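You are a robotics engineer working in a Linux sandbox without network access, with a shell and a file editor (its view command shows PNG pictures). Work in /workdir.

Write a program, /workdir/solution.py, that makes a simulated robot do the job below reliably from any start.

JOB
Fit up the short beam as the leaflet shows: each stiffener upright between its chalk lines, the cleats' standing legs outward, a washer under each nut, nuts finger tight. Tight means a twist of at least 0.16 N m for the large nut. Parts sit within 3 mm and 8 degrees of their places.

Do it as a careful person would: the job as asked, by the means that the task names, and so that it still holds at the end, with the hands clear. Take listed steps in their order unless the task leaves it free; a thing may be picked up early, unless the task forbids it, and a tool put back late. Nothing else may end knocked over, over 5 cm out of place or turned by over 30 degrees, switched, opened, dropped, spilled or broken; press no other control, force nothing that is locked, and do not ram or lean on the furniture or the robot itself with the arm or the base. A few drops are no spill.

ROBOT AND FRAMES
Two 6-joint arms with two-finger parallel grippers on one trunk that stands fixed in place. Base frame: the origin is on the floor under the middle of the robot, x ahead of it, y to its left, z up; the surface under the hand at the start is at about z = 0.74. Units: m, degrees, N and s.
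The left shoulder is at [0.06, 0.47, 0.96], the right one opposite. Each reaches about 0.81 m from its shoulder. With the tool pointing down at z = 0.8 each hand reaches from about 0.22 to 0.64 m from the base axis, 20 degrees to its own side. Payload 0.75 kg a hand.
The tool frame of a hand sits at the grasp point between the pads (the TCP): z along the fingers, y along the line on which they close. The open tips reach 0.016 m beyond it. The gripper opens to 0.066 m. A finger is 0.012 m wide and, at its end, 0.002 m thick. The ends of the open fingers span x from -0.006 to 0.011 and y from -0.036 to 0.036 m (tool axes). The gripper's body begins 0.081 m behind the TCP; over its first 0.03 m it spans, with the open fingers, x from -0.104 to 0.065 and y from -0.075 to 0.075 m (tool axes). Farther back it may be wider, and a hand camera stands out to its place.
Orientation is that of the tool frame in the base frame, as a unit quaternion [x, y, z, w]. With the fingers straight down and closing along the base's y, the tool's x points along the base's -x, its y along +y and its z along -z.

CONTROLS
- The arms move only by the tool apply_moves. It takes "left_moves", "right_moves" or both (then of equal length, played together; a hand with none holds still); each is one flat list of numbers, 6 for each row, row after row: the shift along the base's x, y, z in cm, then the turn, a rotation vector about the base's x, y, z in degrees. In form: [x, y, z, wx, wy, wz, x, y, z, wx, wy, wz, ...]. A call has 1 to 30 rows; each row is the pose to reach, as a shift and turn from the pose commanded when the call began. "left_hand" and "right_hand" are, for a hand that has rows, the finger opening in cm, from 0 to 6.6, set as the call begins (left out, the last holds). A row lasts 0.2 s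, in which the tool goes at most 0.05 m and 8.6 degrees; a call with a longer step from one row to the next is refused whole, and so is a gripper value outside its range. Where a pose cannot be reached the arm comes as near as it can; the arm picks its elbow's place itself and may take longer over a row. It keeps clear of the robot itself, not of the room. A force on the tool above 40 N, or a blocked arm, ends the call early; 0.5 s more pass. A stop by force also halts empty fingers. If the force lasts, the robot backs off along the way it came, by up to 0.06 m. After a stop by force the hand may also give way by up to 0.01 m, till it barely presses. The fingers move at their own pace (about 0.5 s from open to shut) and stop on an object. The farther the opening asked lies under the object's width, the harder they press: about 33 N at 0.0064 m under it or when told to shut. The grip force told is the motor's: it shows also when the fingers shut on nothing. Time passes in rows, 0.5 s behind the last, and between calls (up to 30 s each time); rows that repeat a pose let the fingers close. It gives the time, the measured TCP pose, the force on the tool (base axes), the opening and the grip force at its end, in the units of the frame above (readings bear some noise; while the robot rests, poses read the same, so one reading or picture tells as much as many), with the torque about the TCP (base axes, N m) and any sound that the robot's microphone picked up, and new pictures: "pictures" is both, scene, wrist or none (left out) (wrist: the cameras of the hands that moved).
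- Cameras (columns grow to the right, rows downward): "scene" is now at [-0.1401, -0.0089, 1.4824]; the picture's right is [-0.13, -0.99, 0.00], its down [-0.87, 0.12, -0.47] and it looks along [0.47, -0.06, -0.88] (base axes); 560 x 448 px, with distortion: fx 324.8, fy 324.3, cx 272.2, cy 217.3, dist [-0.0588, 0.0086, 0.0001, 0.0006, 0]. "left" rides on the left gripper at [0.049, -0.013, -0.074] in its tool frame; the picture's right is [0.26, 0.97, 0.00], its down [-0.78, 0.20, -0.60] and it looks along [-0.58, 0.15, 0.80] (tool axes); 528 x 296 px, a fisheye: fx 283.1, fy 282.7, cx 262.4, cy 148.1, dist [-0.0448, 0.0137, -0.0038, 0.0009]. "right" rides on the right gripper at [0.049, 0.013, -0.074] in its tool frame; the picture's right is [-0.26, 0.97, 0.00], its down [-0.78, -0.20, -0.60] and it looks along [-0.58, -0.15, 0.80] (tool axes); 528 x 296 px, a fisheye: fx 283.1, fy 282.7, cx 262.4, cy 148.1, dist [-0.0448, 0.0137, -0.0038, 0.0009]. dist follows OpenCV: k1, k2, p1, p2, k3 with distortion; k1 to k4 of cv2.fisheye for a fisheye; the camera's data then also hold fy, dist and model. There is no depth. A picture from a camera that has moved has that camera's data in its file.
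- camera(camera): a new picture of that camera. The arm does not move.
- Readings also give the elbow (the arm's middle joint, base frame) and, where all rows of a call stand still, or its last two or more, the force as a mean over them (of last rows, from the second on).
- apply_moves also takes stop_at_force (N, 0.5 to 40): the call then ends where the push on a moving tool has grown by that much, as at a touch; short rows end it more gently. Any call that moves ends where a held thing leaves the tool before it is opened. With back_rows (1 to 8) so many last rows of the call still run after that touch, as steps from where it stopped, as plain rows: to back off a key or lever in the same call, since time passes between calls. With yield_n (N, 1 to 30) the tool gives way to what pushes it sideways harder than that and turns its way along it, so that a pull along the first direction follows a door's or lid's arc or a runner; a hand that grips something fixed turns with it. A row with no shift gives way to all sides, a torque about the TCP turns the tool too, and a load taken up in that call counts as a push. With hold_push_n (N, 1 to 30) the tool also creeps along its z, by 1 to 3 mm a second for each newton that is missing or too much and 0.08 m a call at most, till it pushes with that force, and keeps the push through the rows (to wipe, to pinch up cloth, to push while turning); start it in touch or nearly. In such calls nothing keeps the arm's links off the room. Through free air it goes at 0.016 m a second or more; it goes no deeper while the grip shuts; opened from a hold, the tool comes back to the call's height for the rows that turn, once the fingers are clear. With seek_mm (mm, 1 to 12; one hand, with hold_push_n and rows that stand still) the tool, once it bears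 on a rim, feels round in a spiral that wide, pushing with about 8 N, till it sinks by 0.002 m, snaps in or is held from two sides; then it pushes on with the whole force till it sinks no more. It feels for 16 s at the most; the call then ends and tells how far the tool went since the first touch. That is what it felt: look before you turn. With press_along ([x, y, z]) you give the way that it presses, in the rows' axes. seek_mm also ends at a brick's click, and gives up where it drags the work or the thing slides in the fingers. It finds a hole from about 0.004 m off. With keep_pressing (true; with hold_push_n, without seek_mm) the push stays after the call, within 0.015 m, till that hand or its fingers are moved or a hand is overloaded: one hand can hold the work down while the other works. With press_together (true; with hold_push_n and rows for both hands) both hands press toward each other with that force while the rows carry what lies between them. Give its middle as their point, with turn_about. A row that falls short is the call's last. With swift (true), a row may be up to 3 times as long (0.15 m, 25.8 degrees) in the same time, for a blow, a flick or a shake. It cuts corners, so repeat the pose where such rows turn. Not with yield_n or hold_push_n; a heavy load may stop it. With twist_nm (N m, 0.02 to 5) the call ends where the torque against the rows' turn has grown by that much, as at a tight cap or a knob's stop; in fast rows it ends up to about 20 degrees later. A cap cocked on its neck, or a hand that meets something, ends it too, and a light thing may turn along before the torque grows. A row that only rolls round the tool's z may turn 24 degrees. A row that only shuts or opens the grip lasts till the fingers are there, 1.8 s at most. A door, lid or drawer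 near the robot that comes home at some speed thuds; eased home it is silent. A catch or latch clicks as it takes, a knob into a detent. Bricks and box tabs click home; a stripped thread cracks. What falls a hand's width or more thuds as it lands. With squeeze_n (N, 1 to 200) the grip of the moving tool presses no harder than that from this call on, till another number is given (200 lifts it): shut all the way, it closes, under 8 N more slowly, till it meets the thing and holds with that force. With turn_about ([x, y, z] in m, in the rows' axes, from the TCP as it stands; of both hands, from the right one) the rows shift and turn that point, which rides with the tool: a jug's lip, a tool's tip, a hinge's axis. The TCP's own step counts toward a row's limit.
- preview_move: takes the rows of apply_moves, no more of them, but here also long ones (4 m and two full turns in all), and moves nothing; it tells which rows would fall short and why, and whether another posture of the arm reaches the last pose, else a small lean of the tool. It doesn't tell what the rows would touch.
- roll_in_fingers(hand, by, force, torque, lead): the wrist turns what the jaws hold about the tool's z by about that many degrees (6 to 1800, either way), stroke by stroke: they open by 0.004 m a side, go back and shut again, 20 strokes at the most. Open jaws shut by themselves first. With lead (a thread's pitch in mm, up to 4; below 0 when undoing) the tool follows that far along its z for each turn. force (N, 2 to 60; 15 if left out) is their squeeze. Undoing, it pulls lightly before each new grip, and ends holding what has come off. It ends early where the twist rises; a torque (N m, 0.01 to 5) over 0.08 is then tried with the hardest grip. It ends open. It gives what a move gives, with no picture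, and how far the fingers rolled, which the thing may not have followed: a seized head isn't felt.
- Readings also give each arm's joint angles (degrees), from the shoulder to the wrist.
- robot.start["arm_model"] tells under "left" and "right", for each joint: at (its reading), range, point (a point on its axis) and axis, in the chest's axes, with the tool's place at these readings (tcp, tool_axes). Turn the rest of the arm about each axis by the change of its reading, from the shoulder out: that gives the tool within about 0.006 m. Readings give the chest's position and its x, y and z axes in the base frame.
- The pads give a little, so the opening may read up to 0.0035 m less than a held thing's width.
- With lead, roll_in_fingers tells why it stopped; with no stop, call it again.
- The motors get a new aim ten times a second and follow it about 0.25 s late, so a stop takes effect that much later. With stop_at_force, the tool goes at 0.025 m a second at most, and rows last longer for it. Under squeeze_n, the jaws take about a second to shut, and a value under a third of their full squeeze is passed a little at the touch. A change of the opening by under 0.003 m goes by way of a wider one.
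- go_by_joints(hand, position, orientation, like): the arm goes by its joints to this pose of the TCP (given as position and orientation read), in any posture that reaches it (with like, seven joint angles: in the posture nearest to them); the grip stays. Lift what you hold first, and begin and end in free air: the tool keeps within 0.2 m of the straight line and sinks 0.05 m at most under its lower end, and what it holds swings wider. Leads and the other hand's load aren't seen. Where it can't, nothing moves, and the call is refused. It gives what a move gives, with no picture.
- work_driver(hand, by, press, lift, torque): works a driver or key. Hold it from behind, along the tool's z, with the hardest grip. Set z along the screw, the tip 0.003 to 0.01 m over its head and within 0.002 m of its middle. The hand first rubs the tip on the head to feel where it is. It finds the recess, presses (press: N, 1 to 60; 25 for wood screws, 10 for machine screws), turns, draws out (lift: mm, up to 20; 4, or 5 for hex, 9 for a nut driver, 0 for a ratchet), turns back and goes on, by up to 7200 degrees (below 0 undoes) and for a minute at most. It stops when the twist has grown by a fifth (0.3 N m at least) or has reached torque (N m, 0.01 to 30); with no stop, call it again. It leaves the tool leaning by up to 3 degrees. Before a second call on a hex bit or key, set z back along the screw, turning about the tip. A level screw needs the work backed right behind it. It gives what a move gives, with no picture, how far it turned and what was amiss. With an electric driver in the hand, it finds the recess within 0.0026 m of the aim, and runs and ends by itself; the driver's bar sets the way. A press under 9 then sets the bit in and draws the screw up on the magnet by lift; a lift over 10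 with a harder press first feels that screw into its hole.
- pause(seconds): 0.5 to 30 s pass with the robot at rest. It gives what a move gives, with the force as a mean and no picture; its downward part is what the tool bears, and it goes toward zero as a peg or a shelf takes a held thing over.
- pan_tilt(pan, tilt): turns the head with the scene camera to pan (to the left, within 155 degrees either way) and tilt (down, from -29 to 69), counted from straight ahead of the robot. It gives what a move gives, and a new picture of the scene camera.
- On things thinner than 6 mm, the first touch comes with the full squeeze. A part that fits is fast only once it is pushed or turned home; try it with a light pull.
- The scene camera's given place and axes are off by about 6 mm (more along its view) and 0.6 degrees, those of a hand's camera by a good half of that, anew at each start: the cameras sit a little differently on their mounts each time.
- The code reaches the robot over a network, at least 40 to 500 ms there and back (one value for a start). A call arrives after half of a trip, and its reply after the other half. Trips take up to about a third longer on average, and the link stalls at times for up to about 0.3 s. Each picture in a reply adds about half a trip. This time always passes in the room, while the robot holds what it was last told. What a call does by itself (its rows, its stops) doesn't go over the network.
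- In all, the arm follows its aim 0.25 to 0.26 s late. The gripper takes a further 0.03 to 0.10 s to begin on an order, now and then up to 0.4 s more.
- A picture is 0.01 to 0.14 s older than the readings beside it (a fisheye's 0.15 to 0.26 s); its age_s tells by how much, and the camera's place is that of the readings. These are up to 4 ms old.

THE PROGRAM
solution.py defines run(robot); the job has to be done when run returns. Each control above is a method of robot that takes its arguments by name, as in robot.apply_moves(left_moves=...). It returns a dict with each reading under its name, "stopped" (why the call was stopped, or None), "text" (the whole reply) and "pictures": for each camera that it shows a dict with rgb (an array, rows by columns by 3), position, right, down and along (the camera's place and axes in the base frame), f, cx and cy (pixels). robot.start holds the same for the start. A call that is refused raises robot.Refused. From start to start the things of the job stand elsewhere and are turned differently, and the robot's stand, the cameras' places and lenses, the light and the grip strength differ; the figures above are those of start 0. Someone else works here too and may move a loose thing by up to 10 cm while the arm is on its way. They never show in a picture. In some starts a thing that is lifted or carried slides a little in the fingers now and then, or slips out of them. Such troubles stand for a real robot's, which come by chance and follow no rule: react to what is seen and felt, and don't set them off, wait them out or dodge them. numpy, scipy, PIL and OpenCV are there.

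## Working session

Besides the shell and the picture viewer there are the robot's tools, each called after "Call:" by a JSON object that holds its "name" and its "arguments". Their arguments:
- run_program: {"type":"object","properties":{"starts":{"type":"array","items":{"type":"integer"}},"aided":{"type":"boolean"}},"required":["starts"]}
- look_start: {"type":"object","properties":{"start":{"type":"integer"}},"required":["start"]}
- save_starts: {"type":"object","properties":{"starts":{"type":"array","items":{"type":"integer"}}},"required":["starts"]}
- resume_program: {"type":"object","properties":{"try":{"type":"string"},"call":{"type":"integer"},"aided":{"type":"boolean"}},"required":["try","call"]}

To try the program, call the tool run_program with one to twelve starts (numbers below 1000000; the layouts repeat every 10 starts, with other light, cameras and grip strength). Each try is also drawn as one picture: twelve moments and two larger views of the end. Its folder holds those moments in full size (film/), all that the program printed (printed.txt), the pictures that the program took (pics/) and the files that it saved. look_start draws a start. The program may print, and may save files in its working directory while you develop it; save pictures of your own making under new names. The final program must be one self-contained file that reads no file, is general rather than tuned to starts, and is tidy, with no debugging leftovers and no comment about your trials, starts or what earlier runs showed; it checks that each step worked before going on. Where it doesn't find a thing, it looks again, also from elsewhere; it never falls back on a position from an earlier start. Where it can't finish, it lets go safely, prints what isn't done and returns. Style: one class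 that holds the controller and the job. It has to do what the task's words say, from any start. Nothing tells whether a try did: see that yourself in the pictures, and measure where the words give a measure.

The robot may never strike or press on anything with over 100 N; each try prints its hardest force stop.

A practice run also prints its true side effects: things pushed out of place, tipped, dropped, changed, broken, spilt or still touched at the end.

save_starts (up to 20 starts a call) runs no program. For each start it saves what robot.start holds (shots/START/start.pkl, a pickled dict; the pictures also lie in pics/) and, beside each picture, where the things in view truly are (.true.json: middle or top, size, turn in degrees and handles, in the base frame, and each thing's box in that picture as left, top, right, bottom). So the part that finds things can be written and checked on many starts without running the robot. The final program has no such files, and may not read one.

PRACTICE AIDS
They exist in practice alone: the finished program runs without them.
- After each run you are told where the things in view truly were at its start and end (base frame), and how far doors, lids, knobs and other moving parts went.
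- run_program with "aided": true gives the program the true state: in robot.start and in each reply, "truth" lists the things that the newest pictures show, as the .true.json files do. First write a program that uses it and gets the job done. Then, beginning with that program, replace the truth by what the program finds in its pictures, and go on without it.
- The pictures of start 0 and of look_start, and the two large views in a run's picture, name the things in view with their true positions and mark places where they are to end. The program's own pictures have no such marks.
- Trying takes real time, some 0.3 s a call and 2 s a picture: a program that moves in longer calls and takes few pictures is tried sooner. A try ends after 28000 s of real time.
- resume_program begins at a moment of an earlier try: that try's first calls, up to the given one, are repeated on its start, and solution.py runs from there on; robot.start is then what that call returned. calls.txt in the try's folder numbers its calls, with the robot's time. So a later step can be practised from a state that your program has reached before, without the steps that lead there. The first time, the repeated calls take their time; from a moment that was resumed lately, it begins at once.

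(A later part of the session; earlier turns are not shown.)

```bash
cd /workdir && ls && cat build.sh && cat src/a_base.py && cat src/b_shapes.py
```

```text
__pycache__
ba.py
build.sh
cal1.pkl
cal1.py
cal2.py
cal3.pkl
cal3.py
cal4.py
dev.py
fin1.py
fin2.py
fr1.py
geo.py
kin.py
main.py
mont.py
pics
rec.py
runs
shots
solution.py
src
src_old
start0
t1.py
up.py
v
vis.py
#!/bin/bash
cd /workdir; cat src/[a-y]_*.py > main.py; python3 -c "import main"
"""Fits up the short beam: stiffeners, cleats, washers and nuts, in the leaflet's order."""

from functools import lru_cache
from itertools import permutations, product
from types import SimpleNamespace

import cv2
import numpy as np
from scipy.spatial import ConvexHull
from scipy.spatial.transform import Rotation

SIDE = {"left": 1, "right": -1}
UP = np.array([0.0, 0.0, 1.0])
DEG = np.pi / 180


# ---------------------------------------------------------------- poses (4 x 4 matrices)

def rot_x(a):
    c, s = np.cos(a), np.sin(a)
    return np.array([[1, 0, 0], [0, c, -s], [0, s, c]])


def rot_y(a):
    c, s = np.cos(a), np.sin(a)
    return np.array([[c, 0, s], [0, 1, 0], [-s, 0, c]])


def rot_z(a):
    c, s = np.cos(a), np.sin(a)
    return np.array([[c, -s, 0], [s, c, 0], [0, 0, 1]])


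def frame(point=(0, 0, 0), axes=np.eye(3)):
    pose = np.eye(4)
    pose[:3, :3], pose[:3, 3] = axes, point
    return pose


def level(point, yaw=0.0):
    return frame(point, rot_z(yaw))


def pointing(point, heading=0.0, tilt=0.0, roll=0.0):
    """A tool pose with the fingers down, their tips swung toward the heading by the tilt."""
    return frame(point, rot_z(heading) @ rot_x(roll) @ rot_y(np.pi - tilt))


def inverse(pose):
    return frame(-pose[:3, :3].T @ pose[:3, 3], pose[:3, :3].T)


def carry(pose, points):
    return np.asarray(points, float) @ pose[:3, :3].T + pose[:3, 3]


def shifted(pose, shift):
    return frame(pose[:3, 3] + shift, pose[:3, :3])


def turn_of(axes):
    return Rotation.from_matrix(axes).as_rotvec()


def twist(step):
    return frame(step[:3], Rotation.from_rotvec(step[3:]).as_matrix())


def untwist(pose):
    return np.r_[pose[:3, 3], turn_of(pose[:3, :3])]


def gap(start, end):
    """Shift and turn from one pose to another, in the axes in which both are given."""
    return np.r_[end[:3, 3] - start[:3, 3], turn_of(end[:3, :3] @ start[:3, :3].T)]


def moved(pose, step):
    return frame(pose[:3, 3] + step[:3], Rotation.from_rotvec(step[3:]).as_matrix() @ pose[:3, :3])


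def between(start, end, stride, turn=6 * DEG):
    """Poses on the straight way from start (left out) to end."""
    step = gap(start, end)
    count = int(max(np.linalg.norm(step[:3]) / stride, np.linalg.norm(step[3:]) / turn)) + 1
    return [moved(start, step * (i + 1) / count) for i in range(count)]


def adjoint(pose):
    axes = pose[:3, :3]
    return np.block([[axes, np.cross(pose[:3, 3], axes.T).T], [np.zeros((3, 3)), axes]])


def yaw_of(pose):
    return np.arctan2(pose[1, 0], pose[0, 0])


def heading_of(tool):
    return np.arctan2(-tool[0, 1], tool[1, 1])


def lean_of(pose):
    return np.arccos(np.clip(pose[2, 2], -1, 1))


def wrap(angle, period=2 * np.pi):
    return (angle + period / 2) % period - period / 2


def apart(a, b):
    """Level distance between two poses."""
    return np.linalg.norm(a[:2, 3] - b[:2, 3])


# ---------------------------------------------------------------- the arms

SHOULDER = {hand: np.array([0.06, 0.47 * side, 0.96]) for hand, side in SIDE.items()}
UPPER_ARM, FOREARM, WRIST_TO_TCP, REACH = np.array([0.05955, 0.0, 0.3]), 0.3, 0.1997, 0.6
TOOL_AXES = np.array([[0.0, 0, 1], [0, 1, 0], [-1, 0, 0]])
MOUNT = {"left": twist(np.array([0.04887, -0.01327, -0.0738, -0.54311, -0.4185, 1.26417])),
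         "right": twist(np.array([0.04887, 0.01327, -0.0738, -0.44648, -0.58197, 1.7599]))}


def chain(hand, q):
    """The tool's pose at these joint angles, with a point on each joint's axis and the axes."""
    waist = rot_z(q[0])
    upper = waist @ rot_y(q[1])
    fore = upper @ rot_y(q[2])
    pitch = fore @ rot_x(q[3]) @ rot_y(q[4])
    spin = pitch @ rot_x(q[5])
    shoulder = SHOULDER[hand]
    elbow = shoulder + upper @ UPPER_ARM
    wrist = elbow + fore[:, 0] * FOREARM
    tool = frame(wrist + spin[:, 0] * WRIST_TO_TCP, spin @ TOOL_AXES)
    points = np.array([shoulder, shoulder, elbow, wrist, wrist, wrist])
    axes = np.array([UP, waist[:, 1], waist[:, 1], fore[:, 0], pitch[:, 1], spin[:, 0]])
    return tool, points, axes


def forward(hand, q):
    return chain(hand, q)[0]


def jacobian(hand, q, about=None):
    tool, points, axes = chain(hand, q)
    return np.r_[np.cross(axes, (tool[:3, 3] if about is None else about) - points).T, axes.T]


def stretch(hand, tool):
    """Distance from the shoulder to the wrist."""
    return np.linalg.norm(tool[:3, 3] - tool[:3, 2] * WRIST_TO_TCP - SHOULDER[hand])


def solve_joints(hand, tool):
    """Joint angles for a tool pose, elbow up; beyond reach, those of the stretched arm."""
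    wrist = tool[:3, 3] - tool[:3, 2] * WRIST_TO_TCP - SHOULDER[hand]
    upper = np.linalg.norm(UPPER_ARM)
    span = min(np.linalg.norm(wrist), upper + FOREARM - 0.002)
    waist, rise = np.arctan2(wrist[1], wrist[0]), np.arctan2(wrist[2], np.hypot(*wrist[:2]))
    at_shoulder = np.arccos(np.clip((upper ** 2 + span ** 2 - FOREARM ** 2) / (2 * upper * span), -1, 1))
    at_wrist = np.arccos(np.clip((FOREARM ** 2 + span ** 2 - upper ** 2) / (2 * FOREARM * span), -1, 1))
    shoulder = np.arctan2(UPPER_ARM[2], UPPER_ARM[0]) - rise - at_shoulder
    rest = (rot_z(waist) @ rot_y(at_wrist - rise)).T @ tool[:3, :3] @ TOOL_AXES.T
    return np.array([waist, shoulder, at_wrist - rise - shoulder, np.arctan2(rest[1, 0], -rest[2, 0]),
                     np.arccos(np.clip(rest[0, 0], -1, 1)), np.arctan2(rest[0, 1], rest[0, 2])])


def read_pose(reply, hand):
    return frame(reply[hand + "_position"], Rotation.from_quat(reply[hand + "_orientation"]).as_matrix())


def read_joints(reply, hand):
    """The motors' angles, sharpened with the finer reading of the tool's position."""
    angles, side = np.radians(reply[hand + "_joint angles"]), SIDE[hand]
    q = np.array([-side * angles[0], angles[1], angles[3] - np.pi / 2, -side * angles[4], angles[5],
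                  -side * angles[6]])
    trust = np.r_[[1 / 0.00007] * 3, [1 / 0.0012] * 3]
    rows = jacobian(hand, q) * trust[:, None]
    miss = gap(forward(hand, q), read_pose(reply, hand)) * trust
    return q + np.linalg.solve(rows.T @ rows + np.eye(6) / 0.001 ** 2, rows.T @ miss)


def rest_band(hand, q, load):
    """How far each joint rests from its aim after turning forward (row 0) or backward (row 1)."""
    tool, points, axes = chain(hand, q)
    shoulder, elbow, wrist = points[1:4]
    masses = [(1, (shoulder + elbow) / 2, 0.8), (2, 0.55 * elbow + 0.45 * wrist, 0.35),
              (3, 0.1 * elbow + 0.9 * wrist, 0.4), (5, tool[:3, 3] - 0.125 * tool[:3, 2], 0.6)]
    own = sum(np.where(np.arange(6) <= last, (axes * np.cross(at - points, -9.81 * mass * UP)).sum(1), 0)
              for last, at, mass in masses)
    held = (axes * np.cross(tool[:3, 3] - points, -9.81 * load * UP)).sum(1)
    sag = np.array([0, 0.23, 0.13, 0, 0, 0]) * own + np.array([0, 0.23, 0.25, 0.5, 0.5, 0]) * held
    friction = np.array([0.18, 0.65, 0.3, 0.2, 0.22, 0.24]) + np.array([0, 0.088, 0.07, 0, 0, 0]) * np.abs(own + held)
    return np.array([sag - friction, sag + friction]) * DEG


def to_polar(hand, tool):
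    """A tool pose as the wrist's radius and bearing from the shoulder, height, heading from the bearing, tilt, roll."""
    x, y, _ = tool[:3, 3] - tool[:3, 2] * WRIST_TO_TCP - SHOULDER[hand]
    bearing, axes = np.arctan2(y, x), tool[:3, :3]
    return np.array([np.hypot(x, y), bearing, tool[2, 3], wrap(heading_of(tool) - bearing),
                     np.arctan2(-axes[2, 0], -axes[2, 2]), np.arcsin(axes[2, 1])])


def from_polar(hand, polar):
    """The pose for these polar values, drawn in toward the shoulder where it is out of reach."""
    radius, bearing, height, heading, tilt, roll = polar
    tool = pointing((0, 0, height), bearing + heading, tilt, roll)
    wrist = tool[:3, 3] - tool[:3, 2] * WRIST_TO_TCP - SHOULDER[hand]
    radius = min(radius, np.sqrt(REACH ** 2 - wrist[2] ** 2))
    return shifted(tool, (radius * rot_z(bearing)[:, 0] - wrist) * (1, 1, 0))


# ---------------------------------------------------------------- shapes of the things
# An edge is a table of samples: place (3), step to the next sample (3), is-a-bright-line, weight.
# A solid is a convex body with its planes and corners. A post is a cylinder, whose outline depends on the view.

def line(a, b, step=0.003, bright=False, weight=1.0):
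    a, b = np.array(a, float), np.array(b, float)
    count = max(2, round(np.linalg.norm(b - a) / step))
    places = a + np.outer((np.arange(count) + 0.5) / count, b - a)
    return np.c_[places, np.tile(np.r_[(b - a) / count, bright, weight], (count, 1))]


def path(corners, closed=False, **style):
    corners = list(corners) + [corners[0]] * closed
    return np.vstack([line(a, b, **style) for a, b in zip(corners, corners[1:])])


def ring(centre, radius, count=24, axes=(0, 1), weight=1.0):
    angle = (np.arange(count) + 0.5) * 2 * np.pi / count
    u, v = np.eye(3)[list(axes)]
    out = np.outer(np.cos(angle), u) + np.outer(np.sin(angle), v)
    ahead = np.outer(-np.sin(angle), u) + np.outer(np.cos(angle), v)
    return np.c_[np.array(centre) + radius * out, ahead * radius * 2 * np.pi / count, np.tile([0, weight], (count, 1))]


def solid(planes, corners):
    return SimpleNamespace(planes=planes, corners=corners, low=corners.min(0), high=corners.max(0))


def hull(corners):
    body = ConvexHull(np.array(corners, float))
    distinct = np.unique(np.round(body.equations, 6), axis=0, return_index=True)[1]
    return solid(body.equations[distinct], body.points[body.vertices])


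def box(low, high):
    return hull(list(product(*zip(low, high))))


def drum(x, y, radius, low, high):
    return hull([(x + radius * np.cos(a), y + radius * np.sin(a), z)
                 for a in np.arange(16) * np.pi / 8 for z in (low, high)])


def rectangle(half_x, half_y, z):
    return [(-half_x, -half_y, z), (half_x, -half_y, z), (half_x, half_y, z), (-half_x, half_y, z)]


def wire(body, step):
    """Points along the edges of a solid."""
    faces = ConvexHull(body.corners).simplices
    pairs = {tuple(sorted((face[i], face[i - 1]))) for face in faces for i in range(3)}
    return np.vstack([body.corners] + [line(*body.corners[list(pair)], step)[:, :3] for pair in sorted(pairs)])


def shape(edges=(), solids=(), posts=(), step=None):
    """With a step, the shape also gets points to test against the solids of others."""
    return SimpleNamespace(edges=np.vstack([np.zeros((0, 8)), *edges]), solids=list(solids), posts=list(posts),
                           points=np.vstack([wire(body, step) for body in solids]) if step else None)


def placed(thing, pose):
    return [solid(body.planes @ inverse(pose), carry(pose, body.corners)) for body in thing.solids]


def outside(body, points):
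    """How far the nearest of these points lies outside a solid."""
    return (points @ body.planes[:, :3].T + body.planes[:, 3]).max(1).min(initial=np.inf)


def clearance(thing, pose, solids, enough=0.012):
    points, back, least = carry(pose, thing.points), inverse(pose), enough
    low, high = points.min(0) - enough, points.max(0) + enough
    for body in solids:
        if (body.low < high).all() and (body.high > low).all():
            corners = carry(back, body.corners)
            least = min(least, outside(body, points[points[:, 2] < body.high[2] + enough]),
                        *(outside(own, corners) for own in thing.solids))
    return least


# The beam's frame lies under its middle, on the bearers, with y along it.
BENCH_Z, BEARER, FLANGE_TOP, WEB_TOP, STUD_TOP = 0.74, 0.012, 0.082, 0.0435, 0.0684
HALF_LENGTH, HALF_OUTER, HALF_INNER = 0.2, 0.08, 0.0726
STUD_X, STUD_Y, CHALK_Y = 0.028, 0.15, 0.045


def beam_shape():
    end, outer, inner, fillet = HALF_LENGTH, HALF_OUTER, HALF_INNER, 0.0053
    edges, posts = [], []
    solids = [box((-inner, -end, FLANGE_TOP - WEB_TOP), (inner, end, WEB_TOP))]
    for a in (-1, 1):
        solids += [box((a * inner, -end, 0), (a * outer, end, FLANGE_TOP)),
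                   box((-0.1, a * 0.08, -BEARER), (0.1, a * 0.12, 0))]
        for x, z, weight in ((outer, FLANGE_TOP, 1), (inner, FLANGE_TOP, 1), (outer, 0, 0.5),
                             (inner, WEB_TOP + fillet, 0.5)):
            edges.append(line((a * x, -end, z), (a * x, end, z), 0.004, weight=weight))
        edges.append(line((-0.066, a * end, WEB_TOP), (0.066, a * end, WEB_TOP)))
        for b in (-1, 1):
            chalk, x, y = a * CHALK_Y + b * 0.0075, a * STUD_X, b * STUD_Y
            edges += [line((a * outer, b * end, 0), (a * outer, b * end, FLANGE_TOP)),
                      line((a * inner, b * end, WEB_TOP + fillet), (a * inner, b * end, FLANGE_TOP)),
                      line((-0.06, chalk, WEB_TOP), (0.06, chalk, WEB_TOP), bright=True),
                      line((a * inner, chalk, FLANGE_TOP), (a * outer, chalk, FLANGE_TOP), bright=True),
                      path([(a * 0.083, b * 0.08, 0), (a * 0.1, b * 0.08, 0), (a * 0.1, b * 0.12, 0),
                            (a * 0.083, b * 0.12, 0)], weight=0.4),
                      ring((x, y, STUD_TOP), 0.00592, weight=2)]
            solids.append(drum(x, y, 0.008, WEB_TOP, STUD_TOP - 0.001))
            posts.append((np.array([x, y, WEB_TOP]), np.array([x, y, STUD_TOP - 0.002]), 0.008))
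    return shape(edges, solids, posts)


# The frame of any other thing lies in the middle of its underside.
PLATE_HALF, PLATE_THICK, PLATE_TALL = 0.072, 0.008, 0.038
CLEAT_BACK, CLEAT_HALF, CLEAT_TALL, CLEAT_THICK, CLEAT_HOLE_X = 0.0375, 0.055, 0.05, 0.006, -0.0125
WASHER_RADIUS, WASHER_THICK = 0.015, 0.004
NUT_FLATS, NUT_TALL, PITCH = 0.024, 0.013, 0.002
SLOT_Z, PEG_Z, PEGS_X = 0.003, 0.016, (np.arange(4) - 1.5) * 0.054


def plate_shape(snipe=0.008):
    a, b, top = PLATE_HALF, PLATE_THICK / 2, PLATE_TALL
    profile = [(-a, top), (-a, snipe), (snipe - a, 0), (a - snipe, 0), (a, snipe), (a, top)]
    edges = [path([(x, y, z) for x, z in profile], closed=True) for y in (-b, b)]
    edges += [line((x, -b, top), (x, b, top), 0.0015, weight=2) for x in (-a, a)]
    return shape(edges, [hull([(x, y, z) for x, z in profile for y in (-b, b)])], step=0.005)


def cleat_shape(bore=0.0089, hole_z=0.0314):
    """The standing leg is at the +x end."""
    back, half, tall, thick = CLEAT_BACK, CLEAT_HALF, CLEAT_TALL, CLEAT_THICK
    profile = [(-back, 0), (-back, thick), (back - thick, thick), (back - thick, tall), (back, tall), (back, 0)]
    edges = [path([(x, y, z) for x, z in profile], closed=True) for y in (-half, half)]
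    edges += [line((x, -half, z), (x, half, z), weight=0.6 if z == 0 else 1) for x, z in profile]
    for y in (-STUD_X, STUD_X):
        edges.append(ring((CLEAT_HOLE_X, y, thick), bore, weight=2))
        edges += [ring((x, y, hole_z), bore, axes=(1, 2), weight=0.6) for x in (back - thick, back)]
    legs = [box((-back, -half, 0), (back, half, thick)), box((back - thick, -half, 0), (back, half, tall))]
    return shape(edges, legs, step=0.005)


def washer_shape(bore=0.0086):
    top = WASHER_THICK
    return shape([ring((0, 0, top), WASHER_RADIUS, 40), ring((0, 0, top), bore, 28),
                  ring((0, 0, 0), WASHER_RADIUS, 40, weight=0.7)], [drum(0, 0, WASHER_RADIUS, 0, top)], step=0.02)


def nut_shape(bore=0.0075, bevel=0.0012):
    """A flat faces along x."""
    corners = [(NUT_FLATS / np.sqrt(3) * np.cos(a), NUT_FLATS / np.sqrt(3) * np.sin(a))
               for a in (np.arange(6) + 0.5) * np.pi / 3]
    low, high = bevel / 2, NUT_TALL - bevel / 2
    edges = [path([(x, y, z) for x, y in corners], closed=True, step=0.002) for z in (low, high)]
    edges += [line((x, y, low), (x, y, high), 0.002) for x, y in corners]
    edges.append(ring((0, 0, NUT_TALL), bore, weight=0.6))
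    return shape(edges, [hull([(x, y, z) for x, y in corners for z in (low, high)])], step=0.007)


def lugs(start, end, half):
    return [path([(a * start, -half, 0.0013), (a * end, -half, 0.0013), (a * end, half, 0.0013),
                  (a * start, half, 0.0013)]) for a in (-1, 1)]


def holder_shape(long=0.0807, half=0.0152, top=0.012):
    edges = [path(rectangle(long, half, top), closed=True), *lugs(long, 0.0947, half)]
    edges += [line((-long, y, 0), (long, y, 0), weight=0.5) for y in (-half, half)]
    return shape(edges, [box((-long, -half, 0), (long, half, top)), box((-0.095, -half, 0), (0.095, half, 0.002))])


def rack_shape(long=0.1, half=0.0165, top=0.004):
    edges = [path(rectangle(long, half, top), closed=True), *lugs(long, 0.1145, half)]
    edges += [ring((x, 0, PEG_Z + WASHER_THICK), 0.008, 12) for x in PEGS_X]
    posts = [drum(x, 0, 0.0115, top, PEG_Z) for x in PEGS_X]
    return shape(edges, [box((-0.115, -half, 0), (0.115, half, top))] + posts)


def leaflet_shape(half=0.21, foot=-0.0965, head=0.037, top=0.265):
    """The sheet leans back toward +x."""
    sheet = [(foot, -half, 0), (head, -half, top), (head, half, top), (foot, half, 0)]
    return shape([path(sheet, closed=True, step=0.006)], [hull(sheet + [(0.1, -0.1, 0), (0.1, 0.1, 0)])])


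SHAPES = {"beam": beam_shape(), "holder": holder_shape(), "rack": rack_shape(), "leaflet": leaflet_shape(),
          "stiffener": plate_shape(), "cleat": cleat_shape(), "washer": washer_shape(), "nut": nut_shape()}
PERIOD = {"beam": 180, "holder": 180, "rack": 180, "leaflet": 360, "stiffener": 180, "cleat": 360, "washer": 10,
          "nut": 60}
PLATFORM = box((-0.3, -0.7, 0.7), (0.184, 0.7, 0.862))


# The hand in the tool frame; a finger's y counts outward from the jaw's face.
TIP = 0.016


def on_finger(points, side, opening):
    return np.array([(x, side * (opening / 2 + y), z) for x, y, z in points])


@lru_cache(maxsize=64)
def finger_shape(opening):
    """The fingers as the hand's camera sees them."""
    far_edge = [(-0.0009, 0.0001, 0.014), (-0.0103, 0.0027, -0.012), (-0.0204, 0.0055, -0.04)]
    back_edge = [(0.01, 0.003, 0.014), (0.0125, 0.0087, 0.001), (0.0151, 0.0144, -0.012), (0.0184, 0.021, -0.028)]
    tip_edge = [(0.0104, 0, 0.0162), (-0.0001, -0.0001, 0.016)]
    window_edge = [(0.0037, 0.00185, -0.0026), (0.0115, 0.0061, -0.0435)]
    blade = tip_edge + far_edge + back_edge + [(0.0104, 0.002, TIP), (0, 0.002, TIP), (-0.0103, 0.0144, -0.012),
                                               (0.021, 0.0257, -0.04), (0.0204, 0.0055, -0.038),
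                                               (-0.0204, 0.0257, -0.04)]
    heel = [(x, y, z) for x, z in ((0.021, -0.039), (0.031, -0.048), (0.033, -0.056), (0.028, -0.068),
                                   (-0.029, -0.068), (-0.0204, -0.039)) for y in (0.0055, 0.031)]
    edges, bodies = [], []
    for side in (-1, 1):
        edges += [path(on_finger(tip_edge, side, opening), step=0.0013, weight=2)]
        edges += [path(on_finger(points, side, opening), step=0.002) for points in (far_edge, back_edge, window_edge)]
        bodies += [wire(hull(on_finger(points, side, opening)), 0.005) for points in (blade, heel)]
    return shape(edges), bodies


@lru_cache(maxsize=64)
def hand_shape(hand, opening):
    """The room that the hand takes: fingers, rail, camera, housing and wrist."""
    outline = ((-0.006, TIP, 0, 0.002), (0.011, TIP, 0, 0.002), (-0.022, -0.04, 0.004, 0.026),
               (0.032, -0.049, 0.005, 0.028), (-0.025, -0.08, 0.005, 0.03), (0.028, -0.08, 0.005, 0.03))
    finger = [(x, y, z) for x, z, *sides in outline for y in sides]
    camera = [(x, MOUNT[hand][1, 3] * 1.15 + y, z) for y in (-0.01, 0.01)
              for x, z in ((0.02, -0.085), (0.053, -0.071), (0.066, -0.082), (0.06, -0.097), (0.02, -0.105))]
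    solids = [hull(on_finger(finger, side, opening)) for side in (-1, 1)]
    solids += [hull(camera), box((-0.024, -0.075, -0.11), (0.024, 0.075, -0.078)),
               box((-0.104, -0.035, -0.135), (-0.02, 0.035, -0.095)), box((-0.035, -0.035, -0.23), (0.035, 0.035, -0.1))]
    return shape(solids=solids, step=0.007)
```

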